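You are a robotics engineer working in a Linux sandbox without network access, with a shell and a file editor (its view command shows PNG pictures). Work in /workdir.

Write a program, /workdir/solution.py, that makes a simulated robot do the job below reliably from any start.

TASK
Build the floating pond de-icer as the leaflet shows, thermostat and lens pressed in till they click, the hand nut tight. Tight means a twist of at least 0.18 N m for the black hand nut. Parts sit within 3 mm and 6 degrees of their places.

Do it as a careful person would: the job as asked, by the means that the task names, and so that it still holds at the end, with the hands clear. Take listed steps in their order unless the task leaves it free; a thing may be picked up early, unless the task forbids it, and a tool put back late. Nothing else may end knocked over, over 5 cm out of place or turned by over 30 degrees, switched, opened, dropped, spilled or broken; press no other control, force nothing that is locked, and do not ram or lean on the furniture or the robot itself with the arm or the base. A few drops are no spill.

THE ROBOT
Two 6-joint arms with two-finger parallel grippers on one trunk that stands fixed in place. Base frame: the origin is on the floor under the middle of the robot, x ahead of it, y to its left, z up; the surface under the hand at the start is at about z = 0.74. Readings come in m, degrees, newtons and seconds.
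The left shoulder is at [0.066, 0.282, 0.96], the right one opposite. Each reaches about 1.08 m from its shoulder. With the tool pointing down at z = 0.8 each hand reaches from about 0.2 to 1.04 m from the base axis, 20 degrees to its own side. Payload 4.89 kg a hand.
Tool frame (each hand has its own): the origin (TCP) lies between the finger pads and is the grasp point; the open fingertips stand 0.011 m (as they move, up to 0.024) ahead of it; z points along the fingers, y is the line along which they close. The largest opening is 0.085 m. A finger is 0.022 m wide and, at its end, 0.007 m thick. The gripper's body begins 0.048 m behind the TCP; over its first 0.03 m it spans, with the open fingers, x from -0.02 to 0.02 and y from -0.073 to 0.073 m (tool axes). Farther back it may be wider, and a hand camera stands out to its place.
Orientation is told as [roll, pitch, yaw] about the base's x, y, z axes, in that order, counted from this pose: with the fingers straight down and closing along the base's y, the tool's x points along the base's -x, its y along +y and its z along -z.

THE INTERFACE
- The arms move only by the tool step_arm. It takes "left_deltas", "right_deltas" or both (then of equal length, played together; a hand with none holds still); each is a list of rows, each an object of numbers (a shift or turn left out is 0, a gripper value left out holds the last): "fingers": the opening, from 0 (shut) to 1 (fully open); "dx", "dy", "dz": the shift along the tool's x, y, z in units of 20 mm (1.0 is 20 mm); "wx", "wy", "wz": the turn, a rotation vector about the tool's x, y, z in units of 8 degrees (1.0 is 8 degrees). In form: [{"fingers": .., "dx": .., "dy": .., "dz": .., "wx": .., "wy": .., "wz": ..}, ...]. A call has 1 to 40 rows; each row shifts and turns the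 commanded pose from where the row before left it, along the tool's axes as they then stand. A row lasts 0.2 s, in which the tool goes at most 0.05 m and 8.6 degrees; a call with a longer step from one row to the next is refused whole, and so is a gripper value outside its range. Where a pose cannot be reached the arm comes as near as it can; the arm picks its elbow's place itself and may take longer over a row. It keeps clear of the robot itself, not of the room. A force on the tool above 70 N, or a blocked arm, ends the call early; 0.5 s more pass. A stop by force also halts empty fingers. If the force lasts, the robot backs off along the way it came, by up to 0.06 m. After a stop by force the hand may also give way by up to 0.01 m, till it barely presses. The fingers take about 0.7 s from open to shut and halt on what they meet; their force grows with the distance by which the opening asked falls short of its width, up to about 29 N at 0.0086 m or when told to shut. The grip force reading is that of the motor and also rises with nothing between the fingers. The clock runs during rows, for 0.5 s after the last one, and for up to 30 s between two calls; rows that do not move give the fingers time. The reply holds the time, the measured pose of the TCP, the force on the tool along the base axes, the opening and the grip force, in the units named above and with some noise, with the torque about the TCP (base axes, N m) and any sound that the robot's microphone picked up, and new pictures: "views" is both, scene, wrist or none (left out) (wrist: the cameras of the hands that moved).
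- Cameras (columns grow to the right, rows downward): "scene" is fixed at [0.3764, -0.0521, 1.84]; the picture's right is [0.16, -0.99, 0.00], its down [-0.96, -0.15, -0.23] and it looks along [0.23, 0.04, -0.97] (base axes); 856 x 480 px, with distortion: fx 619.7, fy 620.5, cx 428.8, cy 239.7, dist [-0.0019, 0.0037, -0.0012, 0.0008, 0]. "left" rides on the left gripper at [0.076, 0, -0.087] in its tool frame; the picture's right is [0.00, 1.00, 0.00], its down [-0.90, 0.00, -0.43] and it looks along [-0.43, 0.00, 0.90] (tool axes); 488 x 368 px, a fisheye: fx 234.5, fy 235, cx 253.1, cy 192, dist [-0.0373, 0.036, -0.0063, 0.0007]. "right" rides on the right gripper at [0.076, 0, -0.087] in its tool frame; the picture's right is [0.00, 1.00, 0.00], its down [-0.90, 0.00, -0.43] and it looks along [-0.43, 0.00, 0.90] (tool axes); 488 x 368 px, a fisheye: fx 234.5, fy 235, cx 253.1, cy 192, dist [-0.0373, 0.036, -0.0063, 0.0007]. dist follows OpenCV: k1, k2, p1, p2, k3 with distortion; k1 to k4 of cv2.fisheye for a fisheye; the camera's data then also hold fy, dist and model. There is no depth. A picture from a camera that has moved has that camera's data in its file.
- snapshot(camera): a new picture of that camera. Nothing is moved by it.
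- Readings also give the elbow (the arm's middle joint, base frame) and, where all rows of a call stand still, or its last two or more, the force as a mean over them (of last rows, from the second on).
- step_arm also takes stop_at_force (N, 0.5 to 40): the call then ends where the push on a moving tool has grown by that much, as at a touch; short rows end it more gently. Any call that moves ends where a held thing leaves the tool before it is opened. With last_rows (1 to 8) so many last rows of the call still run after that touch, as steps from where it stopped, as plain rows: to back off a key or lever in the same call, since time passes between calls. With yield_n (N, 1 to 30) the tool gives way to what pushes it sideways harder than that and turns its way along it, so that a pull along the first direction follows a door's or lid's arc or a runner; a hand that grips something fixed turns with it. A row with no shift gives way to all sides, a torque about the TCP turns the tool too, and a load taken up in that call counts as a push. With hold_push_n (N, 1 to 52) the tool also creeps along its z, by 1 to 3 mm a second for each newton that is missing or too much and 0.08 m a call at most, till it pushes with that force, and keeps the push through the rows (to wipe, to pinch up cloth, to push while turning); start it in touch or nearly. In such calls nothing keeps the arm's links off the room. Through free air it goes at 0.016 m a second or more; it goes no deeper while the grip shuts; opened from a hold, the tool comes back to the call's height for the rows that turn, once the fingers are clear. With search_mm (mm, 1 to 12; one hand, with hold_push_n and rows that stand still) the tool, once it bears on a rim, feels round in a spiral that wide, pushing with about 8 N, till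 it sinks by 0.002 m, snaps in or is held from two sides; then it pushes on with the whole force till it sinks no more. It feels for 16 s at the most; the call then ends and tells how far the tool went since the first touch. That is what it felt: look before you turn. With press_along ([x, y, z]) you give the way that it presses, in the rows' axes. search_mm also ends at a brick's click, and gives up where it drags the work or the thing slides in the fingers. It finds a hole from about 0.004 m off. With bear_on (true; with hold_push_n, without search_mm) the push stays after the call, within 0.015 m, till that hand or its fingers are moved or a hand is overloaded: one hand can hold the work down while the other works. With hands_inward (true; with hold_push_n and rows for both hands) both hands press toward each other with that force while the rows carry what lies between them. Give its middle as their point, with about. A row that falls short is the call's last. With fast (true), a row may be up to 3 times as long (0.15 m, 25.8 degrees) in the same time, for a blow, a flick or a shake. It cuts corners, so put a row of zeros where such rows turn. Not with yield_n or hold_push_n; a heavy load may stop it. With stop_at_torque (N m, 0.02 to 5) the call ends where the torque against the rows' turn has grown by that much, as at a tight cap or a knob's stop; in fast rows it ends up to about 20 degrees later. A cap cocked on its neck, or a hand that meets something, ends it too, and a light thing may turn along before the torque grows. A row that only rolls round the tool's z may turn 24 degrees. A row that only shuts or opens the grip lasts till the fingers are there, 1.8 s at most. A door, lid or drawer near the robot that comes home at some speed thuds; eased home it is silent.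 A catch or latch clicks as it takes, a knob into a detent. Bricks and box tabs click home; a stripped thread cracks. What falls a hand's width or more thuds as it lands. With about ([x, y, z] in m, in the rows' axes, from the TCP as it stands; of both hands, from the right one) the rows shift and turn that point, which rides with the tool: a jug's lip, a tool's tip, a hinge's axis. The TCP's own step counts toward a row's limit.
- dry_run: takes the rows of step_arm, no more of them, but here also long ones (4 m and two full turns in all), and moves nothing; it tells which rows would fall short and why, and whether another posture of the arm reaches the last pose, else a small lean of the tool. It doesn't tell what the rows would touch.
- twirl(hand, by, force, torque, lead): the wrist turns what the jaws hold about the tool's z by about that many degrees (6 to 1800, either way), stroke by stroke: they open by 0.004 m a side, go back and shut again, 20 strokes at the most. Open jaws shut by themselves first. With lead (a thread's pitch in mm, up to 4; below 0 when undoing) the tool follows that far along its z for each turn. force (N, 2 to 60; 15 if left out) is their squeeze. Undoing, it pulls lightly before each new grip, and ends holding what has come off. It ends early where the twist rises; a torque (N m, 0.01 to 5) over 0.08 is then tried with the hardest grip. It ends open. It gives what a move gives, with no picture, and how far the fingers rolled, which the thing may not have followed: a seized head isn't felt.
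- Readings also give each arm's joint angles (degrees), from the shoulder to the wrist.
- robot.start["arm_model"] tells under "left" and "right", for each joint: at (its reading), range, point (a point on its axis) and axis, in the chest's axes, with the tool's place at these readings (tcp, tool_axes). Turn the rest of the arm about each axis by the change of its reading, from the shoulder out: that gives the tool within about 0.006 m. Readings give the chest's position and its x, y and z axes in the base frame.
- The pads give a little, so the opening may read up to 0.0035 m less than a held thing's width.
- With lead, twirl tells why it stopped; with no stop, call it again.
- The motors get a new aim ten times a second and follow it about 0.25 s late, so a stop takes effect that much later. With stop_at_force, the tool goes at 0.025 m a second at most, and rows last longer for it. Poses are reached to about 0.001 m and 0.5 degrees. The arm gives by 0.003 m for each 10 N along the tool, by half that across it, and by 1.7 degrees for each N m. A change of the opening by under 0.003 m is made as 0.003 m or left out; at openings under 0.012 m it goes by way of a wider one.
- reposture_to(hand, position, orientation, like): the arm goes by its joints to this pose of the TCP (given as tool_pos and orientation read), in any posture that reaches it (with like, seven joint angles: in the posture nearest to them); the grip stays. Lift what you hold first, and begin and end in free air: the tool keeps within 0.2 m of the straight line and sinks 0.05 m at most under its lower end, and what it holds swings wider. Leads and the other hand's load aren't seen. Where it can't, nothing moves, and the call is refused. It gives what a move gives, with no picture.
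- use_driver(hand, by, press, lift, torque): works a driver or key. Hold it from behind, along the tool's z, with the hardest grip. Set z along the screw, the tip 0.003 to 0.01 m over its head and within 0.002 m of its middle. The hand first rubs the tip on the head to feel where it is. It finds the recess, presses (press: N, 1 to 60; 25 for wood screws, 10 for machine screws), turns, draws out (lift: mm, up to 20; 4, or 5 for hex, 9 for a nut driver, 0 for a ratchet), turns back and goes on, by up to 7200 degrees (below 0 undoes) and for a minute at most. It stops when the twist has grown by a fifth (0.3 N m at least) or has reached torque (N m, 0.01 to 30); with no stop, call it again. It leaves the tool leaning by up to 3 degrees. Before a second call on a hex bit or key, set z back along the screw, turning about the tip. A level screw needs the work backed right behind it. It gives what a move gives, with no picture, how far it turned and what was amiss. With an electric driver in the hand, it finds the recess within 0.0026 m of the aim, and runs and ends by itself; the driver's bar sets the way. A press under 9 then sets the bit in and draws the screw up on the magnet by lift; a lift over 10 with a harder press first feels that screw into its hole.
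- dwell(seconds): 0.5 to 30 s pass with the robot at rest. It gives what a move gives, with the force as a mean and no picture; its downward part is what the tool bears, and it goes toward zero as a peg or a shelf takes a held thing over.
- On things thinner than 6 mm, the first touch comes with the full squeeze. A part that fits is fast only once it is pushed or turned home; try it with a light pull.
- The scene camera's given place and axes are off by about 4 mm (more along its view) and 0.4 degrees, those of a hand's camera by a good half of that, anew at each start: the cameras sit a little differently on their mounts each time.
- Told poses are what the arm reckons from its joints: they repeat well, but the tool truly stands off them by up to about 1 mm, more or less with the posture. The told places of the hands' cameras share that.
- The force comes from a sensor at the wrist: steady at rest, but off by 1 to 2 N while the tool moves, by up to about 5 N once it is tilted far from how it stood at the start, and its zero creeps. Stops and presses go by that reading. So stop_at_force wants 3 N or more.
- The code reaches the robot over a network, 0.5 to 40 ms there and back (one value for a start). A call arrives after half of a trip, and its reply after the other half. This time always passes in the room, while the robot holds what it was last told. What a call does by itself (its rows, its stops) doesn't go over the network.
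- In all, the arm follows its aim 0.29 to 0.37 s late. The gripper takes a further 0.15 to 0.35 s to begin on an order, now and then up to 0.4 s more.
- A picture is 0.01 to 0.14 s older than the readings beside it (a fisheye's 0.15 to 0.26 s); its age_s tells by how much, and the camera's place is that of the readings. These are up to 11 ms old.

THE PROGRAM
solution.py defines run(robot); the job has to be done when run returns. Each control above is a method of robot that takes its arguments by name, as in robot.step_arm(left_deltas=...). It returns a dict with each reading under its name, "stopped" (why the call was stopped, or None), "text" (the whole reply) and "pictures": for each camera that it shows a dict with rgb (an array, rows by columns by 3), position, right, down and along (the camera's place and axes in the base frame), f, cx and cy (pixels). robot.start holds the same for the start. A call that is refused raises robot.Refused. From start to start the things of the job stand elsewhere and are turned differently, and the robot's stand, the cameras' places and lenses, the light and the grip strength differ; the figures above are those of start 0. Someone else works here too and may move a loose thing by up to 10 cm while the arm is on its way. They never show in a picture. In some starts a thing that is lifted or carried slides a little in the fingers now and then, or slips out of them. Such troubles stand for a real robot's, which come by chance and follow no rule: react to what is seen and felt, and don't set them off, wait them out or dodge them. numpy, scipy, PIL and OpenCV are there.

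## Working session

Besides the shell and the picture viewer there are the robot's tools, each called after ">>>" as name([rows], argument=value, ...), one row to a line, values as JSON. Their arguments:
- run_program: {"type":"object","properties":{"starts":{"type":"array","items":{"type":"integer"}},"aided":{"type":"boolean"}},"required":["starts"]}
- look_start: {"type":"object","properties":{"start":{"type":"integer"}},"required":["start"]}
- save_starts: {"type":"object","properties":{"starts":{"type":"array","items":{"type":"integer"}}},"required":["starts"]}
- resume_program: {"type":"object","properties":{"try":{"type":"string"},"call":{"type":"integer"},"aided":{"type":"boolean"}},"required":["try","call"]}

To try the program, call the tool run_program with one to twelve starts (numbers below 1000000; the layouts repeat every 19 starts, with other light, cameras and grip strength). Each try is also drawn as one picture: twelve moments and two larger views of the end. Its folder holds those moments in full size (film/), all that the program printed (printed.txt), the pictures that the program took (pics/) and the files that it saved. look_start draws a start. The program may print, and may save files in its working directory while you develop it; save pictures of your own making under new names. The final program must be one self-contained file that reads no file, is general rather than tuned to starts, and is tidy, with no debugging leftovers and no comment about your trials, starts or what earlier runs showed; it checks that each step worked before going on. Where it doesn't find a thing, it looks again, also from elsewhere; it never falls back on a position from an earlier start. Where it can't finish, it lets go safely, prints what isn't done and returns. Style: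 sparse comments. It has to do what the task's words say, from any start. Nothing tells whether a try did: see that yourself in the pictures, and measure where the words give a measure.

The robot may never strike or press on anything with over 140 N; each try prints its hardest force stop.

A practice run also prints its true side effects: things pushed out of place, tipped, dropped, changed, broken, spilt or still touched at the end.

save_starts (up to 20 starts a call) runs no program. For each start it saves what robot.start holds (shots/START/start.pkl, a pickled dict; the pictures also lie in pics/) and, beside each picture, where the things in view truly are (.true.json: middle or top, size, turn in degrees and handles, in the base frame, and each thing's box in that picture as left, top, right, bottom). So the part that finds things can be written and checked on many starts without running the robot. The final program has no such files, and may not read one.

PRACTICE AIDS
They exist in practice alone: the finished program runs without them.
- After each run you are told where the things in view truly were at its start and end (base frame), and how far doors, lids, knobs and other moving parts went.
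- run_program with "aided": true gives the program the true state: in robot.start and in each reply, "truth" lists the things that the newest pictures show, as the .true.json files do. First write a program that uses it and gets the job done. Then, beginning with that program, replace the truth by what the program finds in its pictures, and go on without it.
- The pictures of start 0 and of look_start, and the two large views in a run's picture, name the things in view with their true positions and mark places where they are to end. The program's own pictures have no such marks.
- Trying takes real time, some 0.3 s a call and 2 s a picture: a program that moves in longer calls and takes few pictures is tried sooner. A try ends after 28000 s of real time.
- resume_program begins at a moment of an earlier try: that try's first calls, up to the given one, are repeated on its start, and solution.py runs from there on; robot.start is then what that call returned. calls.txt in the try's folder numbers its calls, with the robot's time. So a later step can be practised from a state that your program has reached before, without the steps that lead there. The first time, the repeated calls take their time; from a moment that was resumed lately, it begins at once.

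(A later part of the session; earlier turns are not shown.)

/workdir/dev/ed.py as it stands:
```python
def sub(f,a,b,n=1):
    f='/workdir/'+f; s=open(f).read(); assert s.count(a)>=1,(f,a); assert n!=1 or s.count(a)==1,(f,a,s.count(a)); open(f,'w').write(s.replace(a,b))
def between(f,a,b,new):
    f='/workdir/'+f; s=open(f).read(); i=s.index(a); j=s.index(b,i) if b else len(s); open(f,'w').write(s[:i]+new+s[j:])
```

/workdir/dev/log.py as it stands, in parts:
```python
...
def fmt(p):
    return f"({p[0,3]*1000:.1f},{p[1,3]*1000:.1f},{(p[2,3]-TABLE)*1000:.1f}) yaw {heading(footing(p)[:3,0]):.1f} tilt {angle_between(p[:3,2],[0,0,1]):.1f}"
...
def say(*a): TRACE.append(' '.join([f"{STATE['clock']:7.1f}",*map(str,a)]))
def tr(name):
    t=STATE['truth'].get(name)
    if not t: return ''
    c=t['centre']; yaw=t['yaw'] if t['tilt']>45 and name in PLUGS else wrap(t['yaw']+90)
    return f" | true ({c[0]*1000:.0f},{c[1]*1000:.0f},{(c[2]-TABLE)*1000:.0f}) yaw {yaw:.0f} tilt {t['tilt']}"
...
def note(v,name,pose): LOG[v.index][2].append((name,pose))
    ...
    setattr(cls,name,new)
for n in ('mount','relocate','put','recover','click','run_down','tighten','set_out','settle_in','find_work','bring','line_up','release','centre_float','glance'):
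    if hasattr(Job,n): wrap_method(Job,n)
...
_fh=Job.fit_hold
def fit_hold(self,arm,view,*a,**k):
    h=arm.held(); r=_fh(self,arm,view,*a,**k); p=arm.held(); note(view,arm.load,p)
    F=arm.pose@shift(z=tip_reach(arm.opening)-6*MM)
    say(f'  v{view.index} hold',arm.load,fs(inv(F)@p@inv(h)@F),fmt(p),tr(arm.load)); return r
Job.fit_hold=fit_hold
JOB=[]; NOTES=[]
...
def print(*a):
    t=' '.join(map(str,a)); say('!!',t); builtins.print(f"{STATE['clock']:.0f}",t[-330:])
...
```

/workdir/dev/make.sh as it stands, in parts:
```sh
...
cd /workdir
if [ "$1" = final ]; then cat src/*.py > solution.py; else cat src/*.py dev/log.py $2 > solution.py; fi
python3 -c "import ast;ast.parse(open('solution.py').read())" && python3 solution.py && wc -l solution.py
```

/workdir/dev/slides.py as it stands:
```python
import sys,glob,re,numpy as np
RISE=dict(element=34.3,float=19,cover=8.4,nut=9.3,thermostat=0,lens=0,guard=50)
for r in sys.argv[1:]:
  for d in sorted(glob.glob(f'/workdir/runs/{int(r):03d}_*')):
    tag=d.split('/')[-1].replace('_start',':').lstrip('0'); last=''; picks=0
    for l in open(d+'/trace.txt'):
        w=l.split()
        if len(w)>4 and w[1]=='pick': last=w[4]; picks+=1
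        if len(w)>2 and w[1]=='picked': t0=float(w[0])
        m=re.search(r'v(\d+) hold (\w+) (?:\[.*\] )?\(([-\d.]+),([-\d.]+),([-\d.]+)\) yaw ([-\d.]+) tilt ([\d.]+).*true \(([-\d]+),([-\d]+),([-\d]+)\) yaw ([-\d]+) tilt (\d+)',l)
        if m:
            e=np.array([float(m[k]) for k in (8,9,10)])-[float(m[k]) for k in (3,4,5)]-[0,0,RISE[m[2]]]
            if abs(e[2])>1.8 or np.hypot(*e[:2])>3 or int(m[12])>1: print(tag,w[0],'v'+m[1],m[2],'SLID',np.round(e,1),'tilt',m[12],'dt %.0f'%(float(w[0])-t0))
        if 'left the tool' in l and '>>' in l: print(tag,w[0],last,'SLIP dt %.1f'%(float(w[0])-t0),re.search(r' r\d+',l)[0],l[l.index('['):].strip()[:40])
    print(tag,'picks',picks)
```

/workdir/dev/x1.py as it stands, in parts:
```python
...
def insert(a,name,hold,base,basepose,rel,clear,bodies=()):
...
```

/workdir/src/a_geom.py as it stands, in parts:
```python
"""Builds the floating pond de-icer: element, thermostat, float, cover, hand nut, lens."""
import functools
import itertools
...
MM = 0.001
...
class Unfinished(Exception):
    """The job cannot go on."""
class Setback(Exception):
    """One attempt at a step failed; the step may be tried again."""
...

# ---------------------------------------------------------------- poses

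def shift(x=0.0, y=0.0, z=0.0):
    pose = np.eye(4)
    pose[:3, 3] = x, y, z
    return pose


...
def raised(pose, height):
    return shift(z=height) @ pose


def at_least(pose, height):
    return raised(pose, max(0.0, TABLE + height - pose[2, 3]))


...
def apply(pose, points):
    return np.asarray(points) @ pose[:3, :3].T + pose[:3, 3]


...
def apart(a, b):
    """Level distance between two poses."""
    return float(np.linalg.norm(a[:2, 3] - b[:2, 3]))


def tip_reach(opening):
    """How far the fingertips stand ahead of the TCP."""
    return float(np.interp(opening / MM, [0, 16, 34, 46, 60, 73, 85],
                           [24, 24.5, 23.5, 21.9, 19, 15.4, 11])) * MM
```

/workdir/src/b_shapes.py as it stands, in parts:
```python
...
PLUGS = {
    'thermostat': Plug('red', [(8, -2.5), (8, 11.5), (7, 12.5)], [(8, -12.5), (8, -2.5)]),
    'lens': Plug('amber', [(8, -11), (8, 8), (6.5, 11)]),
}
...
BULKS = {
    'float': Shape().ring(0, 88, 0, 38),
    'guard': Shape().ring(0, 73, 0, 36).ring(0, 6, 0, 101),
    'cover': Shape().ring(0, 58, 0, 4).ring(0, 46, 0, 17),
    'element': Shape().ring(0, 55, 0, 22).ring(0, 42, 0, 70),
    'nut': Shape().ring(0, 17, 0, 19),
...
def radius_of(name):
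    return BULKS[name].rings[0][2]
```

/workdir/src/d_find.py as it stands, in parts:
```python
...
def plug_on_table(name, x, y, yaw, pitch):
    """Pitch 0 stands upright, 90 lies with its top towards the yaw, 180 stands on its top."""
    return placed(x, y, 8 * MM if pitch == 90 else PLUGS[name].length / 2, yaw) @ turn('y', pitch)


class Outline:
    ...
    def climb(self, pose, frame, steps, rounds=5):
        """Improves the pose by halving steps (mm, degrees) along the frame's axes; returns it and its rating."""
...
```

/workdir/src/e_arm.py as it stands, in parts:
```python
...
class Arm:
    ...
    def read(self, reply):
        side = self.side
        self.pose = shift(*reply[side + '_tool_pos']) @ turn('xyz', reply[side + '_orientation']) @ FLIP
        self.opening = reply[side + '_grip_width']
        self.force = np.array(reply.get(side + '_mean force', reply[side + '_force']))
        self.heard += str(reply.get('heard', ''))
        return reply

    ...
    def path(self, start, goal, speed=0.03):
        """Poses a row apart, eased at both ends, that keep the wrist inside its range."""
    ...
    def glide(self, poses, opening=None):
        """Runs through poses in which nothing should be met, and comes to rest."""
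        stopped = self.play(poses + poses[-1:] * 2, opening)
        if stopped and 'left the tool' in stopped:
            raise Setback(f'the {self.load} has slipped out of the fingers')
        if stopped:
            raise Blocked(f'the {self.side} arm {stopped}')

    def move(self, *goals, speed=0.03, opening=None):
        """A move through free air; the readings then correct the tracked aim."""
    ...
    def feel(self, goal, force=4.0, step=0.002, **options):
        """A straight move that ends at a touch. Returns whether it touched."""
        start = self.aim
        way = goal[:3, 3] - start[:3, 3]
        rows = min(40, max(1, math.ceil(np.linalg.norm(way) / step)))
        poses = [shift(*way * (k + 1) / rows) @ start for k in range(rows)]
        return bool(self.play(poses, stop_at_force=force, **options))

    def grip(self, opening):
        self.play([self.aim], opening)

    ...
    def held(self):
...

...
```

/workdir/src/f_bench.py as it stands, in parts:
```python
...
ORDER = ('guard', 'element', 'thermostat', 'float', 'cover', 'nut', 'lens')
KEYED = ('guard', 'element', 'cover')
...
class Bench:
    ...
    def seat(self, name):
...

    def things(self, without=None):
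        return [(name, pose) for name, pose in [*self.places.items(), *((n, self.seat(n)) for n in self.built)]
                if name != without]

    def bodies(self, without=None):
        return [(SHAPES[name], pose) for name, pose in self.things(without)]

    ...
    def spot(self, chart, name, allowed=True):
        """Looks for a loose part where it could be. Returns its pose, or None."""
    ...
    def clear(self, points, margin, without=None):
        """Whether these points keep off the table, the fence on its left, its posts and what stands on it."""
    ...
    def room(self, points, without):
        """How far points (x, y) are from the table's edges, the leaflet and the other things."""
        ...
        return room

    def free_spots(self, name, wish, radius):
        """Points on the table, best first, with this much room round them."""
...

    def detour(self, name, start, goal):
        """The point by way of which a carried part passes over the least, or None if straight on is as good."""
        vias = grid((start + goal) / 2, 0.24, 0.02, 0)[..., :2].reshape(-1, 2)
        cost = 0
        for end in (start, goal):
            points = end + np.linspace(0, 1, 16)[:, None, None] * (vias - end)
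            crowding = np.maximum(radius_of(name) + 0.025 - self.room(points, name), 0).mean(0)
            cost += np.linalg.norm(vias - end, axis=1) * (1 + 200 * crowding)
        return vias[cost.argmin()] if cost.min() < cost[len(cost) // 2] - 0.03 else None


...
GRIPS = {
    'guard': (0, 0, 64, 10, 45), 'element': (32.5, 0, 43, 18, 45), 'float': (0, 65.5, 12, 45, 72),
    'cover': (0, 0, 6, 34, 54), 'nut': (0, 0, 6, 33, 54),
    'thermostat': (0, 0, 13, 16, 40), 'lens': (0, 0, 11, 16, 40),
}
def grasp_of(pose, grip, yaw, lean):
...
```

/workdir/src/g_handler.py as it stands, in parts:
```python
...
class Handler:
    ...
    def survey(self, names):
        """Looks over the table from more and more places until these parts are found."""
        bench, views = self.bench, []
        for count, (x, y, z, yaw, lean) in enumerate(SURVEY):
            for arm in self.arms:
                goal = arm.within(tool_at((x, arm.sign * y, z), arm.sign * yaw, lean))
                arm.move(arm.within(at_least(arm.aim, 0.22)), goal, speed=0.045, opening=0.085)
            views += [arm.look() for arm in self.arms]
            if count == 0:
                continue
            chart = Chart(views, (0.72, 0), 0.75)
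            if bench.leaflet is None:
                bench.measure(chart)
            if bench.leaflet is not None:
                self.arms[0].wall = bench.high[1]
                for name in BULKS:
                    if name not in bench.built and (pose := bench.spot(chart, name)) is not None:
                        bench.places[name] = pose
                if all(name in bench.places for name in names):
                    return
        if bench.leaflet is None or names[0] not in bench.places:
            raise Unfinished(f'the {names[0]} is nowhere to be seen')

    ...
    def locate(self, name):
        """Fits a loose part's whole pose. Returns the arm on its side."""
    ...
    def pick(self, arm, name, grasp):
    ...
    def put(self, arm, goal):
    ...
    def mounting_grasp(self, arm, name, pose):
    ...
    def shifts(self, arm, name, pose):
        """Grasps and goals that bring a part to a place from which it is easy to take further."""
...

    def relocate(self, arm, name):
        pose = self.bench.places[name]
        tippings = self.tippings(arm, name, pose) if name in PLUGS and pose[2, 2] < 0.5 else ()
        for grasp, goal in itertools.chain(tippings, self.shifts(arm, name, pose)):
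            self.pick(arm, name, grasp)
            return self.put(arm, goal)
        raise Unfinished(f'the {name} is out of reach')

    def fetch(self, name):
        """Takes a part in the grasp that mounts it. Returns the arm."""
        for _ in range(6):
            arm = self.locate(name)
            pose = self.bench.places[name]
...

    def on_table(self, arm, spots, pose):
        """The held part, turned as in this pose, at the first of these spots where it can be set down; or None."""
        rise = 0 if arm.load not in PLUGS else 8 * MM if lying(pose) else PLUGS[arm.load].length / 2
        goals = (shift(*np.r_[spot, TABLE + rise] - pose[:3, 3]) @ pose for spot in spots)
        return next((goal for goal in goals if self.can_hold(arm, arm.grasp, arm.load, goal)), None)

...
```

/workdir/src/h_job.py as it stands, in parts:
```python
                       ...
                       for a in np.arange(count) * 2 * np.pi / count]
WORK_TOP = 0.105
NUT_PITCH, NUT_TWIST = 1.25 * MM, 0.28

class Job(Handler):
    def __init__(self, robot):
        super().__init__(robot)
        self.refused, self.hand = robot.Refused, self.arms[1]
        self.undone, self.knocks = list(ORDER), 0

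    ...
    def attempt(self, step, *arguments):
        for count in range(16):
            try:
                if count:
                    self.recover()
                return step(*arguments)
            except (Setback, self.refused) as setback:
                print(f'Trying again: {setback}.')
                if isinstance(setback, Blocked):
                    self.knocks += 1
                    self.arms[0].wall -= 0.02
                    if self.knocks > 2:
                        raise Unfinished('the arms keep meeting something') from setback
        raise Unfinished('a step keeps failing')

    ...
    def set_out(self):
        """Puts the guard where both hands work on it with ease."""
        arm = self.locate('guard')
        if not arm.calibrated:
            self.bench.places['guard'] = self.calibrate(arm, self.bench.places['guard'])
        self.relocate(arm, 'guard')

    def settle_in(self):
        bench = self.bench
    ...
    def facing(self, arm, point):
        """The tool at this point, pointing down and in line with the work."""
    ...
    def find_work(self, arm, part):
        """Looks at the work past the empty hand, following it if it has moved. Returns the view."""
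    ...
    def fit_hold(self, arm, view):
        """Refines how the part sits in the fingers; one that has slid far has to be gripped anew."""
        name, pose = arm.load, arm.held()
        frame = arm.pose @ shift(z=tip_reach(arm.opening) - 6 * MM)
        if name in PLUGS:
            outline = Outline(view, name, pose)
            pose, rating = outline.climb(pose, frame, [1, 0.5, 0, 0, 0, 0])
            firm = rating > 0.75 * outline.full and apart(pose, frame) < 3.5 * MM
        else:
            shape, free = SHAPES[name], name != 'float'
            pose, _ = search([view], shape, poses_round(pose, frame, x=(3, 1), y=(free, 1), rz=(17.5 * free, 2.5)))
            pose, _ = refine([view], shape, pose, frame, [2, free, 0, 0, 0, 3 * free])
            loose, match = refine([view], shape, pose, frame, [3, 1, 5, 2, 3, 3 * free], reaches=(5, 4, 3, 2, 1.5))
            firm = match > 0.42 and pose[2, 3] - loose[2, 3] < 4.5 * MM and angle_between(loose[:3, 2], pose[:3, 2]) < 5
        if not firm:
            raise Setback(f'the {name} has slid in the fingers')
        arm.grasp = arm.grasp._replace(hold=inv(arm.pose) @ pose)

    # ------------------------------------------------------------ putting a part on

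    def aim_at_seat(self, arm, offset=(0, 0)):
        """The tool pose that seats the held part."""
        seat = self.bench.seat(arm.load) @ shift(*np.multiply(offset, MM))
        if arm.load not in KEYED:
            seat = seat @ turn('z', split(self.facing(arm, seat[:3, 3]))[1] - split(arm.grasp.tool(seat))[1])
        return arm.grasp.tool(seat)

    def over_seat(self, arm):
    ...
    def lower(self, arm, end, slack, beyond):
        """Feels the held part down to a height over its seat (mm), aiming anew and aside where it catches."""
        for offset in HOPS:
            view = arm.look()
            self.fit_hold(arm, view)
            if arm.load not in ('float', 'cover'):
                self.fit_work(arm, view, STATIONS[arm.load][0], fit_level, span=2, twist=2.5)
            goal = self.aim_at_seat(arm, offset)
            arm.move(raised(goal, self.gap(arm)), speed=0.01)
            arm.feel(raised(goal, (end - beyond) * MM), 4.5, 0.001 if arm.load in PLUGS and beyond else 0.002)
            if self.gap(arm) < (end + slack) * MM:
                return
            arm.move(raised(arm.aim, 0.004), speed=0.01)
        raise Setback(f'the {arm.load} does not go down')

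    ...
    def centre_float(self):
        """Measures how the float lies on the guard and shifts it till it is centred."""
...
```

```bash
cd /workdir && cat > /tmp/e2.py <<'EOF'
exec(open('dev/ed.py').read())
sub('src/a_geom.py','''# ---------------------------------------------------------------- poses''','''class Missing(Setback):
    """A part shows in no view of the table."""


# ---------------------------------------------------------------- poses''')
sub('src/g_handler.py',"raise Unfinished(f'the {names[0]} is nowhere to be seen')","raise Missing(f'the {names[0]} is nowhere to be seen')")
between('src/g_handler.py','    def relocate(','    def on_table(','''    def relocate(self, arm, name):
        """Moves a part to where it is easier to take. Returns whether there was a way."""
        pose = self.bench.places[name]
        for arm in (arm, self.other(arm))[:1 + (self.other(arm).calibrated and abs(pose[1, 3]) < 0.25)]:
            tippings = self.tippings(arm, name, pose) if name in PLUGS and pose[2, 2] < 0.5 else ()
            for grasp, goal in itertools.chain(tippings, self.shifts(arm, name, pose)):
                self.pick(arm, name, grasp)
                self.put(arm, goal)
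                return True
        return False

''')
sub('src/f_bench.py',"np.maximum(radius_of(name) + 0.025 - self.room(points, name), 0)","np.maximum(max(radius_of(name) + 0.025, 0.06) - self.room(points, name), 0)")
sub('src/f_bench.py',"""                if name != without]""","""                if without not in (name, 'work' if name in self.built else name)]""")
sub('src/h_job.py','''        self.relocate(arm, 'guard')

''','''        if not self.relocate(arm, 'guard'):
            self.make_room('guard')
            raise Setback('the guard was hemmed in')

''')
sub('src/h_job.py','''    # ------------------------------------------------------------ putting a part on
''','''    # ------------------------------------------------------------ getting at a part

    def fetch(self, name):
        """Takes a part in the grasp that mounts it. Returns the arm."""
        for _ in range(6):
            try:
                arm = self.locate(name)
            except Missing:
                self.move_work()
                arm = self.locate(name)
            pose = self.bench.places[name]
            if pose[2, 2] > 0.5 and (grasp := self.mounting_grasp(arm, name, pose)):
                self.pick(arm, name, grasp)
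                return arm
            if not self.relocate(arm, name):
                self.make_room(name)
        raise Setback(f'the {name} cannot be taken upright')

    def make_room(self, name):
        """Moves the nearest neighbour away from a part that no hand gets at."""
        bench = self.bench
        gaps = [(apart(pose, bench.places[name]) - radius_of(other), other) for other, pose in bench.things(name)]
        for gap, other in sorted(gaps):
            if gap < radius_of(name) + 0.1:
                if other in bench.built:
                    return self.move_work()
                if self.relocate(self.locate(other), other):
                    return
        raise Unfinished(f'the {name} is out of reach')

    def move_work(self):
        """Lifts the work by its stud, or by its nut, to a free spot nearby."""
        arm, bench = self.hand, self.bench
        self.find_work(arm, next(name for name in KEYED[::-1] if name in bench.built))
        start = bench.work[:2, 3]
        spots = [spot for spot in bench.free_spots('work', (0.56, 0), 0.1)
                 if np.linalg.norm(spot - start) > 0.12 and abs(spot[1]) < 0.21 and spot[0] < 0.72]
        ways = (np.linspace(start, spot, 12)[1:] for spot in spots)
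        way = next((way for way in ways if bench.room(way, 'work').min() > min(0.09, bench.room(start, 'work'))), None)
        if way is None:
            raise Unfinished('there is no room to move the work')
        tool = self.facing(arm, bench.work[:3, 3] + (0, 0, 0.117 if 'nut' in bench.built else 0.112))
        goal = shift(*way[-1] - start) @ tool
        opening = 0.05 if 'nut' in bench.built else 0.03
        arm.move(at_least(tool, 0.16), opening=opening)
        if arm.feel(tool, 5, 0.004):
            raise Setback('the hand met something on its way to the stud')
        arm.grip(0)
        arm.move(raised(tool, 0.03), speed=0.01)
        try:
            arm.move(raised(goal, 0.03), speed=0.015)
        finally:
            bench.work = shift(*arm.pose[:2, 3] - start) @ bench.work
            arm.feel(raised(arm.aim, -0.04), 4.5)
            arm.grip(opening)
        arm.move(at_least(arm.aim, 0.16), speed=0.015)
        if 'float' in bench.built and 'cover' not in bench.built:
            self.centre_float()

    # ------------------------------------------------------------ putting a part on
''')
sub('src/h_job.py',"""            pose, rating = outline.climb(pose, frame, [1, 0.5, 0, 0, 0, 0])
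            firm = rating > 0.75 * outline.full and apart(pose, frame) < 3.5 * MM
""","""            pose, rating = outline.climb(pose, frame, [0, 0.5, 1.5, 0, 0, 0])
            firm = rating > 0.75 * outline.full and abs(frame[2, 3] - pose[2, 3] - PLUG_HANG) < 4.5 * MM
""")
sub('src/h_job.py',"fit_level, span=2, twist=2.5)","fit_level, span=2, twist=2.5 * (arm.load == 'element'))")
EOF
python3 /tmp/e2.py; python3 - <<'EOF'
import sys; sys.path.insert(0,'/workdir/dev')
from show import *
for n in PLUGS:
    p=plug_on_table(n,.5,.2,0,0); g=grasp_of(p,GRIPS[n],0,0); t=g.tool(p); F=t@shift(z=tip_reach(.016)-.006); print(n,(F[2,3]-p[2,3])*1000)
EOF
```

```text
thermostat 6.500000000000061
lens 6.000000000000005
```

```bash
cd /workdir && cat > /tmp/e3.py <<'EOF'
exec(open('dev/ed.py').read())
between('src/f_bench.py','    def things(','    def bodies(','''    def things(self, without=None):
        mounted = [] if without == 'work' else [(name, self.seat(name)) for name in self.built]
        return [(name, pose) for name, pose in [*self.places.items(), *mounted] if name != without]

''')
between('src/h_job.py','    def move_work(','    # ------------------------------------------------------------ putting a part on','''    def way_for_work(self):
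        """A clear shift that takes the lifted work to another free spot."""
        bench = self.bench
        cloud = apply(raised(bench.work, LIFT), BULKS['guard'].cloud())
        for spot in bench.free_spots('work', (0.56, 0), 0.1):
            way = np.r_[spot - bench.work[:2, 3], 0]
            if (np.linalg.norm(way) > 0.12 and spot[0] < 0.72 and abs(spot[1]) < 0.21
                    and all(bench.clear(cloud + t * way, 0.004, 'work') for t in np.linspace(0.1, 1, 10))):
                return shift(*way)
        raise Unfinished('there is no room to move the work')

    def move_work(self):
        """Lifts the work by its stud, or by its nut, away from what lies against or under it."""
        arm, bench = self.hand, self.bench
        self.find_work(arm, next(name for name in KEYED[::-1] if name in bench.built))
        height, opening = (0.117, 0.05) if 'nut' in bench.built else (0.112, 0.03)
        tool, way = self.facing(arm, bench.work[:3, 3] + (0, 0, height)), self.way_for_work()
        arm.move(at_least(tool, 0.16), opening=opening)
        if arm.feel(tool, 5, 0.004):
            raise Setback('the hand met something on its way to the stud')
        arm.grip(0)
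        try:
            arm.move(raised(tool, LIFT), raised(way @ tool, LIFT), speed=0.015)
        finally:
            bench.work = shift(*(arm.pose - tool)[:2, 3]) @ bench.work
            arm.feel(raised(arm.aim, tool[2, 3] - arm.aim[2, 3] - 0.004), 4.5)
            arm.grip(opening)
        arm.move(at_least(arm.aim, 0.16), speed=0.015)
        if bench.built[-1] == 'float':
            self.centre_float()

''')
sub('src/h_job.py',"WORK_TOP = 0.105\n","WORK_TOP, LIFT = 0.105, 0.045\n")
between('src/h_job.py',"            pose, rating = outline.climb(pose, frame, [0, 0.5, 1.5","        else:\n            shape, free","""            loose, rating = outline.climb(pose, frame, [0, 0.5, 1.5, 0, 0, 0])
            sunk = pose[2, 3] - loose[2, 3]
            pose = loose if sunk > 1.8 * MM else raised(loose, sunk)
            firm = rating > 0.75 * outline.full and abs(frame[2, 3] - 6 * MM - loose[2, 3]) < 4.5 * MM
""")
between('src/h_job.py',"                if isinstance(setback, Blocked):","        raise Unfinished('a step keeps failing')","""                self.setbacks[type(setback)] += 1
                if self.setbacks[Blocked] > 2 or self.setbacks[Missing] > 2:
                    raise Unfinished(setback) from setback
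                if isinstance(setback, Blocked):
                    self.arms[0].wall -= 0.02
""")
sub('src/h_job.py',"self.undone, self.knocks = list(ORDER), 0","self.undone, self.setbacks = list(ORDER), collections.Counter()")
sub('src/a_geom.py',"import functools","import collections\nimport functools")
sub('src/e_arm.py',"f'the {self.load} has slipped","f'the {self.load or \"work\"} has slipped")
sub('dev/log.py',"'centre_float','glance')","'centre_float','glance','move_work','make_room')")
sub('dev/log.py',"h=arm.held(); r=_fh(self,arm,view,*a,**k); p=arm.held()","h=arm.held()\n    try: r=_fh(self,arm,view,*a,**k)\n    except Setback: note(view,arm.load,h); say(f'  v{view.index} hold',arm.load,'[failed]',fmt(h),tr(arm.load)); raise\n    p=arm.held()")
EOF
python3 /tmp/e3.py; dev/make.sh; python3 dev/plan.py | cut -c1-60 | head -4; python3 dev/plan.py 1 3
```

```text
1788 solution.py
0 gu0>(0.54,-0.02) el0 th0>(0.50,-0.25) th55>(0.50,-0.25) th
1 gu0>(0.56,0.08) el0 th0>(0.50,-0.25) th55>(0.50,-0.25) th0
2 gu0>(0.56,0.00) el0 th55>(0.50,-0.25) th0 fl0 co0 nu12>(0.
3 gu0>(0.56,0.00) el0 th0>(0.50,-0.25) th55>(0.50,-0.25) th0
```

>>> run_program(starts=[53,59,60,61,62,63,64,66,67,68,69,70], aided=true)

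```text
start 53: the program ran to its end; ended at 1893 s after 923 calls; force stops 0; side effects: none; picture: runs/018_start53/film.png
truly, at the start (base frame, m): slotted heater guard middle [0.677, -0.061, 0.79], turned -82.0 degrees; heating element middle [0.506, -0.138, 0.774], turned -69.0 degrees; ring float middle [0.685, 0.156, 0.759], turned 175.0 degrees; teal cover middle [0.668, -0.31, 0.748], turned -128.0 degrees; red thermostat middle [0.792, 0.011, 0.748], turned 139.0 degrees; black hand nut middle [0.839, -0.327, 0.749], turned 172.0 degrees; amber lens middle [0.869, 0.2, 0.748], turned 14.0 degrees; leaflet middle [0.949, -0.05, 0.873], turned -90.0 degrees
truly, at the end (base frame, m): 
327 Trying again: the float has slid in the fingers.
466 Trying again: the nut has slipped out of the fingers.
526 Trying again: the nut does not stay in view.
626 Trying again: the nut does not stay in view.
721 Trying again: the nut does not stay in view.
817 Trying again: the nut does not stay in view.
916 Trying again: the nut does not stay in view.
1015 Trying again: the nut does not stay in view.
1110 Trying again: the nut does not stay in view.
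1209 Trying again: the nut does not stay in view.
1304 Trying again: the nut does not stay in view.
1400 Trying again: the nut does not stay in view.
1499 Trying again: the nut does not stay in view.
1594 Trying again: the nut does not stay in view.
1693 Trying again: the nut does not stay in view.
1789 Trying again: the nut does not stay in view.
1888 Trying again: the nut does not stay in view.
1888 Not done: nut, lens (a step keeps failing).
END 1893 s, cpu 59 calls 923 views 376

start 59: the program ran to its end; ended at 824 s after 370 calls; force stops 0; side effects: none; picture: runs/018_start59/film.png
truly, at the start (base frame, m): slotted heater guard middle [0.697, -0.023, 0.79], turned -122.0 degrees; heating element middle [0.824, -0.446, 0.774], turned -57.0 degrees; ring float middle [0.692, 0.221, 0.759], turned -67.0 degrees; teal cover middle [0.744, -0.23, 0.748], turned 98.0 degrees; red thermostat middle [0.91, -0.201, 0.748], turned 114.0 degrees; black hand nut middle [0.894, -0.038, 0.749], turned 124.0 degrees; amber lens middle [0.855, 0.037, 0.748], turned 7.0 degrees
truly, at the end (base frame, m): slotted heater guard middle [0.563, 0.0, 0.79], turned -89.0 degrees; heating element middle [0.564, 0.0, 0.784], turned -89.0 degrees; ring float middle [0.562, 0.0, 0.79], turned -65.0 degrees; teal cover middle [0.564, 0.0, 0.817], turned -89.0 degrees; black hand nut middle [0.563, 0.0, 0.835], turned 99.0 degrees; amber lens middle [0.529, 0.0, 0.825], turned -147.0 degrees
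END 824 s, cpu 22 calls 370 views 91

start 60: the program ran to its end; ended at 1160 s after 563 calls; force stops 0; side effects: none; picture: runs/018_start60/film.png
truly, at the start (base frame, m): slotted heater guard middle [0.743, 0.05, 0.79], turned -127.0 degrees; heating element middle [0.636, -0.238, 0.774], turned 42.0 degrees; ring float middle [0.8, 0.306, 0.759], turned 12.0 degrees; teal cover middle [0.673, -0.453, 0.748], turned -70.0 degrees; red thermostat middle [0.816, -0.204, 0.748], turned -36.0 degrees; black hand nut middle [0.778, -0.1, 0.749], turned 45.0 degrees; amber lens middle [0.875, 0.049, 0.748], turned 8.0 degrees
truly, at the end (base frame, m): slotted heater guard middle [0.56, 0.0, 0.79], turned -90.0 degrees; heating element middle [0.561, 0.0, 0.784], turned -90.0 degrees; ring float middle [0.56, 0.001, 0.79], turned 13.0 degrees; teal cover middle [0.56, -0.001, 0.817], turned -90.0 degrees; black hand nut middle [0.56, 0.0, 0.835], turned -36.0 degrees; amber lens middle [0.525, -0.001, 0.825], turned -154.0 degrees
118 Trying again: the element has slipped out of the fingers.
150 Trying again: the element has slipped out of the fingers.
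177 Trying again: the element has slipped out of the fingers.
463 Trying again: the cover has slipped out of the fingers.
548 Trying again: the nut has slid in the fingers.
592 Trying again: the nut has slipped out of the fingers.
1060 Trying again: the lens does not go down.
END 1160 s, cpu 34 calls 563 views 147

start 61: the program ran to its end; ended at 967 s after 461 calls; force stops 0; side effects: none; picture: runs/018_start61/film.png
truly, at the start (base frame, m): slotted heater guard middle [0.774, 0.047, 0.79], turned -87.0 degrees; heating element middle [0.59, -0.035, 0.774], turned 1.0 degrees; ring float middle [0.662, 0.28, 0.759], turned -78.0 degrees; teal cover middle [0.869, -0.221, 0.748], turned 158.0 degrees; red thermostat middle [0.738, -0.261, 0.748], turned -6.0 degrees; black hand nut middle [0.745, -0.088, 0.749], turned 35.0 degrees; amber lens middle [0.839, 0.395, 0.748], turned 153.0 degrees
truly, at the end (base frame, m): slotted heater guard middle [0.497, 0.14, 0.79], turned -95.0 degrees; heating element middle [0.498, 0.14, 0.784], turned -96.0 degrees; ring float middle [0.497, 0.14, 0.79], turned -109.0 degrees; teal cover middle [0.498, 0.14, 0.817], turned -96.0 degrees; black hand nut middle [0.497, 0.14, 0.835], turned 2.0 degrees; amber lens middle [0.463, 0.144, 0.825], turned -146.0 degrees
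332 Trying again: the float has slid in the fingers.
447 Trying again: the cover has slipped out of the fingers.
804 Trying again: the lens has slipped out of the fingers.
END 968 s, cpu 28 calls 461 views 116

start 62: the program ran to its end; ended at 777 s after 368 calls; force stops 0; side effects: none; picture: runs/018_start62/film.png
truly, at the start (base frame, m): slotted heater guard middle [0.781, -0.042, 0.79], turned -101.0 degrees; heating element middle [0.558, -0.194, 0.774], turned -1.0 degrees; ring float middle [0.688, 0.184, 0.759], turned 10.0 degrees; teal cover middle [0.752, -0.243, 0.748], turned 126.0 degrees; red thermostat middle [0.668, -0.412, 0.748], turned 59.0 degrees; black hand nut middle [0.512, -0.319, 0.749], turned -114.0 degrees; amber lens middle [0.765, 0.351, 0.748], turned 66.0 degrees
truly, at the end (base frame, m): slotted heater guard middle [0.56, 0.004, 0.79], turned -120.0 degrees; heating element middle [0.56, 0.004, 0.784], turned -120.0 degrees; ring float middle [0.56, 0.005, 0.79], turned -21.0 degrees; teal cover middle [0.56, 0.004, 0.817], turned -121.0 degrees; black hand nut middle [0.56, 0.004, 0.835], turned -157.0 degrees; amber lens middle [0.53, 0.022, 0.825], turned -159.0 degrees
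119 Trying again: the element has slipped out of the fingers.
133 Trying again: the element has moved.
END 776 s, cpu 25 calls 368 views 95

start 63: the program ran to its end; ended at 785 s after 372 calls; force stops 0; side effects: none; picture: runs/018_start63/film.png
truly, at the start (base frame, m): slotted heater guard middle [0.828, 0.095, 0.79], turned -92.0 degrees; heating element middle [0.667, -0.071, 0.774], turned -115.0 degrees; ring float middle [0.766, 0.297, 0.759], turned -81.0 degrees; teal cover middle [0.838, -0.097, 0.748], turned -110.0 degrees; red thermostat middle [0.617, 0.077, 0.748], turned -88.0 degrees; black hand nut middle [0.761, -0.213, 0.749], turned 15.0 degrees; amber lens middle [0.708, 0.138, 0.748], turned -14.0 degrees
truly, at the end (base frame, m): slotted heater guard middle [0.502, -0.019, 0.79], turned -90.0 degrees; heating element middle [0.502, -0.019, 0.784], turned -92.0 degrees; ring float middle [0.503, -0.019, 0.79], turned -80.0 degrees; teal cover middle [0.503, -0.019, 0.817], turned -94.0 degrees; black hand nut middle [0.502, -0.019, 0.835], turned 4.0 degrees; amber lens middle [0.468, -0.017, 0.825], turned -153.0 degrees
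404 Trying again: the nut has moved.
END 785 s, cpu 23 calls 372 views 95

start 64: the program ran to its end; ended at 811 s after 378 calls; force stops 0; side effects: none; picture: runs/018_start64/film.png
truly, at the start (base frame, m): slotted heater guard middle [0.75, 0.069, 0.79], turned -85.0 degrees; heating element middle [0.557, -0.027, 0.774], turned 12.0 degrees; ring float middle [0.597, 0.314, 0.759], turned -119.0 degrees; teal cover middle [0.773, -0.104, 0.748], turned -166.0 degrees; red thermostat middle [0.707, -0.206, 0.748], turned -11.0 degrees; black hand nut middle [0.599, -0.178, 0.749], turned 118.0 degrees; amber lens middle [0.758, 0.287, 0.748], turned -152.0 degrees; leaflet middle [0.969, 0.022, 0.873], turned -86.0 degrees
truly, at the end (base frame, m): slotted heater guard middle [0.458, 0.139, 0.79], turned -93.0 degrees; heating element middle [0.458, 0.139, 0.784], turned -93.0 degrees; ring float middle [0.458, 0.139, 0.79], turned -137.0 degrees; teal cover middle [0.458, 0.14, 0.817], turned -92.0 degrees; black hand nut middle [0.458, 0.139, 0.835], turned 96.0 degrees; amber lens middle [0.423, 0.141, 0.825], turned -100.0 degrees
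END 811 s, cpu 23 calls 378 views 94

start 66: the program ran to its end; ended at 715 s after 332 calls; force stops 0; side effects: none; picture: runs/018_start66/film.png
truly, at the start (base frame, m): slotted heater guard middle [0.82, 0.088, 0.79], turned -97.0 degrees; heating element middle [0.758, -0.097, 0.774], turned -8.0 degrees; ring float middle [0.758, 0.308, 0.759], turned -94.0 degrees; teal cover middle [0.916, -0.123, 0.748], turned -102.0 degrees; red thermostat middle [0.794, -0.286, 0.748], turned 76.0 degrees; black hand nut middle [0.9, -0.292, 0.749], turned -157.0 degrees; amber lens middle [0.897, 0.328, 0.748], turned 105.0 degrees
truly, at the end (base frame, m): slotted heater guard middle [0.557, -0.001, 0.79], turned -90.0 degrees; heating element middle [0.558, -0.001, 0.784], turned -91.0 degrees; ring float middle [0.557, -0.001, 0.79], turned -95.0 degrees; teal cover middle [0.557, 0.0, 0.817], turned -93.0 degrees; black hand nut middle [0.557, -0.001, 0.835], turned -173.0 degrees; amber lens middle [0.522, 0.002, 0.825], turned -34.0 degrees
END 715 s, cpu 20 calls 332 views 83

start 67: the program ran to its end; ended at 795 s after 357 calls; force stops 0; side effects: none; picture: runs/018_start67/film.png
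truly, at the start (base frame, m): slotted heater guard middle [0.593, 0.016, 0.79], turned 91.0 degrees; heating element middle [0.545, -0.173, 0.774], turned -86.0 degrees; ring float middle [0.529, 0.214, 0.759], turned -83.0 degrees; teal cover middle [0.717, -0.246, 0.748], turned -97.0 degrees; red thermostat middle [0.754, -0.016, 0.748], turned -180.0 degrees; black hand nut middle [0.661, -0.367, 0.749], turned -106.0 degrees; amber lens middle [0.811, 0.21, 0.748], turned 137.0 degrees; leaflet middle [0.949, 0.0, 0.873], turned -90.0 degrees
truly, at the end (base frame, m): slotted heater guard middle [0.565, 0.001, 0.79], turned -89.0 degrees; heating element middle [0.566, 0.001, 0.784], turned -90.0 degrees; ring float middle [0.566, 0.002, 0.79], turned -83.0 degrees; teal cover middle [0.566, 0.001, 0.817], turned -91.0 degrees; black hand nut middle [0.565, 0.001, 0.835], turned -129.0 degrees; amber lens middle [0.531, 0.002, 0.825], turned -123.0 degrees
END 795 s, cpu 22 calls 357 views 89

start 68: the program ran to its end; ended at 838 s after 395 calls; force stops 0; side effects: none; picture: runs/018_start68/film.png
truly, at the start (base frame, m): slotted heater guard middle [0.739, -0.078, 0.79], turned -91.0 degrees; heating element middle [0.599, -0.239, 0.774], turned 164.0 degrees; ring float middle [0.728, 0.136, 0.759], turned -114.0 degrees; teal cover middle [0.808, -0.241, 0.748], turned 75.0 degrees; red thermostat middle [0.673, -0.47, 0.748], turned -164.0 degrees; black hand nut middle [0.705, -0.422, 0.749], turned -20.0 degrees; amber lens middle [0.872, 0.269, 0.748], turned 84.0 degrees; leaflet middle [0.999, -0.1, 0.873], turned -90.0 degrees
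truly, at the end (base frame, m): slotted heater guard middle [0.539, -0.001, 0.79], turned -93.0 degrees; heating element middle [0.539, -0.001, 0.784], turned -93.0 degrees; ring float middle [0.54, 0.0, 0.79], turned -116.0 degrees; teal cover middle [0.538, -0.001, 0.817], turned -93.0 degrees; black hand nut middle [0.539, -0.001, 0.835], turned -40.0 degrees; amber lens middle [0.503, 0.001, 0.825], turned -116.0 degrees
117 Trying again: the element has slipped out of the fingers.
461 Trying again: the nut has slipped out of the fingers.
END 838 s, cpu 25 calls 395 views 100

start 69: the program ran to its end; ended at 876 s after 426 calls; force stops 0; side effects: none; picture: runs/018_start69/film.png
truly, at the start (base frame, m): slotted heater guard middle [0.711, -0.009, 0.79], turned 156.0 degrees; heating element middle [0.661, -0.264, 0.774], turned -88.0 degrees; ring float middle [0.707, 0.225, 0.759], turned 71.0 degrees; teal cover middle [0.844, -0.41, 0.748], turned -86.0 degrees; red thermostat middle [0.671, -0.424, 0.748], turned 7.0 degrees; black hand nut middle [0.615, -0.453, 0.749], turned -148.0 degrees; amber lens middle [0.836, -0.003, 0.748], turned -160.0 degrees; leaflet middle [0.991, -0.097, 0.873], turned -90.0 degrees
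truly, at the end (base frame, m): slotted heater guard middle [0.56, 0.0, 0.79], turned -90.0 degrees; heating element middle [0.561, 0.0, 0.784], turned -92.0 degrees; ring float middle [0.559, 0.0, 0.79], turned 72.0 degrees; teal cover middle [0.561, 0.0, 0.817], turned -94.0 degrees; red thermostat middle [0.53, 0.001, 0.769], turned -157.0 degrees; black hand nut middle [0.56, 0.0, 0.835], turned -129.0 degrees; amber lens middle [0.526, 0.003, 0.825], turned 163.0 degrees
785 Trying again: the lens does not go down.
END 876 s, cpu 24 calls 426 views 107

start 70: the program ran to its end; ended at 824 s after 378 calls; force stops 0; side effects: none; picture: runs/018_start70/film.png
truly, at the start (base frame, m): slotted heater guard middle [0.795, 0.005, 0.79], turned -86.0 degrees; heating element middle [0.714, -0.177, 0.774], turned -134.0 degrees; ring float middle [0.706, 0.225, 0.759], turned -73.0 degrees; teal cover middle [0.608, -0.345, 0.748], turned -178.0 degrees; red thermostat middle [0.912, -0.12, 0.748], turned -94.0 degrees; black hand nut middle [0.852, -0.378, 0.749], turned -44.0 degrees; amber lens middle [1.001, 0.229, 0.748], turned -173.0 degrees
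truly, at the end (base frame, m): slotted heater guard middle [0.563, -0.002, 0.79], turned -100.0 degrees; heating element middle [0.563, -0.002, 0.784], turned -99.0 degrees; ring float middle [0.564, -0.001, 0.79], turned -83.0 degrees; teal cover middle [0.563, -0.002, 0.817], turned -100.0 degrees; black hand nut middle [0.563, -0.002, 0.835], turned -46.0 degrees; amber lens middle [0.528, 0.004, 0.825], turned -145.0 degrees
318 Trying again: the float has moved.
END 824 s, cpu 23 calls 378 views 95
```

```bash
cd /workdir; grep -B8 -A26 'nut has slipped' runs/018_start53/trace.txt | cut -c1-260; python3 dev/slides.py 18 | grep -v SLID; python3 dev/slides.py 18 | grep SLID | awk '{k=$1 $4; if(k!=p) print; p=k}'
```

```text
  442.3 glance #215 nut
  448.9   v66 fit nut (838.3,-326.2,-0.0) yaw 13.3 tilt 0.0 m 0.77 moved 1.5  | true (839,-327,9) yaw -98 tilt 0
  448.9 pick #217 right nut 
  451.5   v67 fit nut (838.2,-326.4,-0.0) yaw 13.7 tilt 0.0 m 0.78 moved 0.2  | true (839,-327,9) yaw -98 tilt 0
  455.7   v68 fit nut (837.1,-326.9,-0.0) yaw 14.0 tilt 0.0 m 0.59 moved 1.1  | true (839,-327,9) yaw -98 tilt 0
  460.7   picked (837.5,-327.1,50.2) yaw 13.7 tilt 0.2 w 0.0315
  460.7 bring #225 right
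  465.5    >> #227 right {} r8 the held thing left the tool; the commanded pose is now the measured one [] z 66.9 F [0.5, 0.0, 0.4] Tz -0.01 w 0.0
  465.5 !! Trying again: the nut has slipped out of the fingers.
  465.5 recover #227
  468.6 mount #228 nut
  468.6 find_work #228 right cover
  473.4   v69 fit cover (479.9,61.9,68.7) yaw 4.6 tilt 0.0 m 0.85 moved 0.2 
  473.4 glance #230 nut
  481.5 survey #234 
  494.4    [ 0.24 -0.69] (852.0,-48.0,0.0) yaw 0.0 tilt 0.0 {'lens': [0.87, 0.201], 'nut': [0.243, 0.21]}
  504.4 survey #245 
  516.5    [ 0.24 -0.69] (852.0,-48.0,0.0) yaw 0.0 tilt 0.0 {'lens': [0.87, 0.204], 'nut': [0.243, 0.21]}
  526.4 !! Trying again: the nut does not stay in view.
  526.4 recover #256
  527.7 mount #257 nut
  527.7 find_work #257 right cover
  536.6   v82 fit cover (480.0,62.0,68.7) yaw 4.7 tilt 0.0 m 0.87 moved 0.2 
  536.6 glance #260 nut
  536.6 survey #260 
  549.6    [ 0.24 -0.69] (852.0,-48.0,0.0) yaw 0.0 tilt 0.0 {'lens': [0.87, 0.204], 'nut': [0.243, -0.192]}
  559.5 survey #271 
  571.6    [ 0.24 -0.69] (852.0,-48.0,0.0) yaw 0.0 tilt 0.0 {'lens': [0.87, 0.204], 'nut': [0.243, 0.207]}
  581.6 survey #282 
  593.7    [ 0.24 -0.69] (852.0,-48.0,0.0) yaw 0.0 tilt 0.0 {'lens': [0.87, 0.204], 'nut': [0.243, -0.195]}
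  603.7 survey #293 
  615.8    [ 0.24 -0.69] (852.0,-48.0,0.0) yaw 0.0 tilt 0.0 {'lens': [0.87, 0.204], 'nut': [0.243, -0.189]}
  625.7 !! Trying again: the nut does not stay in view.
  625.7 recover #304
  627.0 mount #305 nut
18:53 465.5 nut SLIP dt 4.8  r8 [] z 66.9 F [0.5, 0.0, 0.4] Tz -0.01 w 0
18:53 picks 9
18:59 picks 11
18:60 118.4 element SLIP dt 4.2  r18 [] z 101.8 F [0.3, -0.2, 0.4] Tz -0.01 w
18:60 150.2 element SLIP dt 5.4  r4 [] z 126.5 F [0.1, -0.2, -0.2] Tz -0.01 
18:60 176.6 element SLIP dt 1.6  r5 [] z 103.0 F [-0.4, 0.3, 0.1] Tz -0.02 w
18:60 463.1 cover SLIP dt 2.0  r7 [] z 61.2 F [0.5, -0.6, 0.9] Tz 0.01 w 0
18:60 591.6 nut SLIP dt 4.7  r6 [] z 160.0 F [0.1, 0.1, -0.2] Tz -0.01 w
18:60 907.6 lens SLIP dt 6.2  r4 [] z 56.6 F [-2.6, -0.3, -2.9] Tz -0.08 
18:60 picks 19
18:61 447.0 cover SLIP dt 1.7  r5 [] z 62.7 F [1.2, -0.3, -0.3] Tz 0.04 w 
18:61 803.9 lens SLIP dt 1.6  r5 [] z 70.8 F [-1.2, 0.5, 0.4] Tz 0.05 w 0
18:61 picks 15
18:62 118.7 element SLIP dt 4.3  r20 [] z 104.0 F [-0.3, 0.2, 0.2] Tz -0.01 w
18:62 picks 12
18:63 picks 12
18:64 picks 12
18:66 picks 9
18:67 picks 11
18:68 117.4 element SLIP dt 1.6  r6 [] z 100.8 F [-0.1, 1.6, -0.2] Tz 0.02 w
18:68 461.1 nut SLIP dt 51.0  r5 [] z 50.4 F [0.1, 1.3, 0.9] Tz 0.01 w 0.
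18:68 picks 13
18:69 picks 11
18:70 picks 12
18:53 121.3 v21 element SLID [ 0.4 -0.4 -2.5] tilt 4 dt 7
18:53 273.0 v41 thermostat SLID [-2.4 -1.9 -0.1] tilt 0 dt 18
18:53 327.1 v47 float SLID [ -0.8   1.2 -18.6] tilt 2 dt 3
18:60 547.9 v84 nut SLID [-0.9 -1.5  2. ] tilt 0 dt 8
18:61 127.3 v23 element SLID [ 1.1  1.3 -1.3] tilt 2 dt 16
18:61 256.1 v41 thermostat SLID [-0.2  0.1  2.5] tilt 0 dt 20
18:61 318.9 v48 float SLID [ 0.3  0.1 -3.4] tilt 0 dt 7
18:61 491.0 v70 cover SLID [ 2.8  1.2 -1. ] tilt 1 dt 12
```

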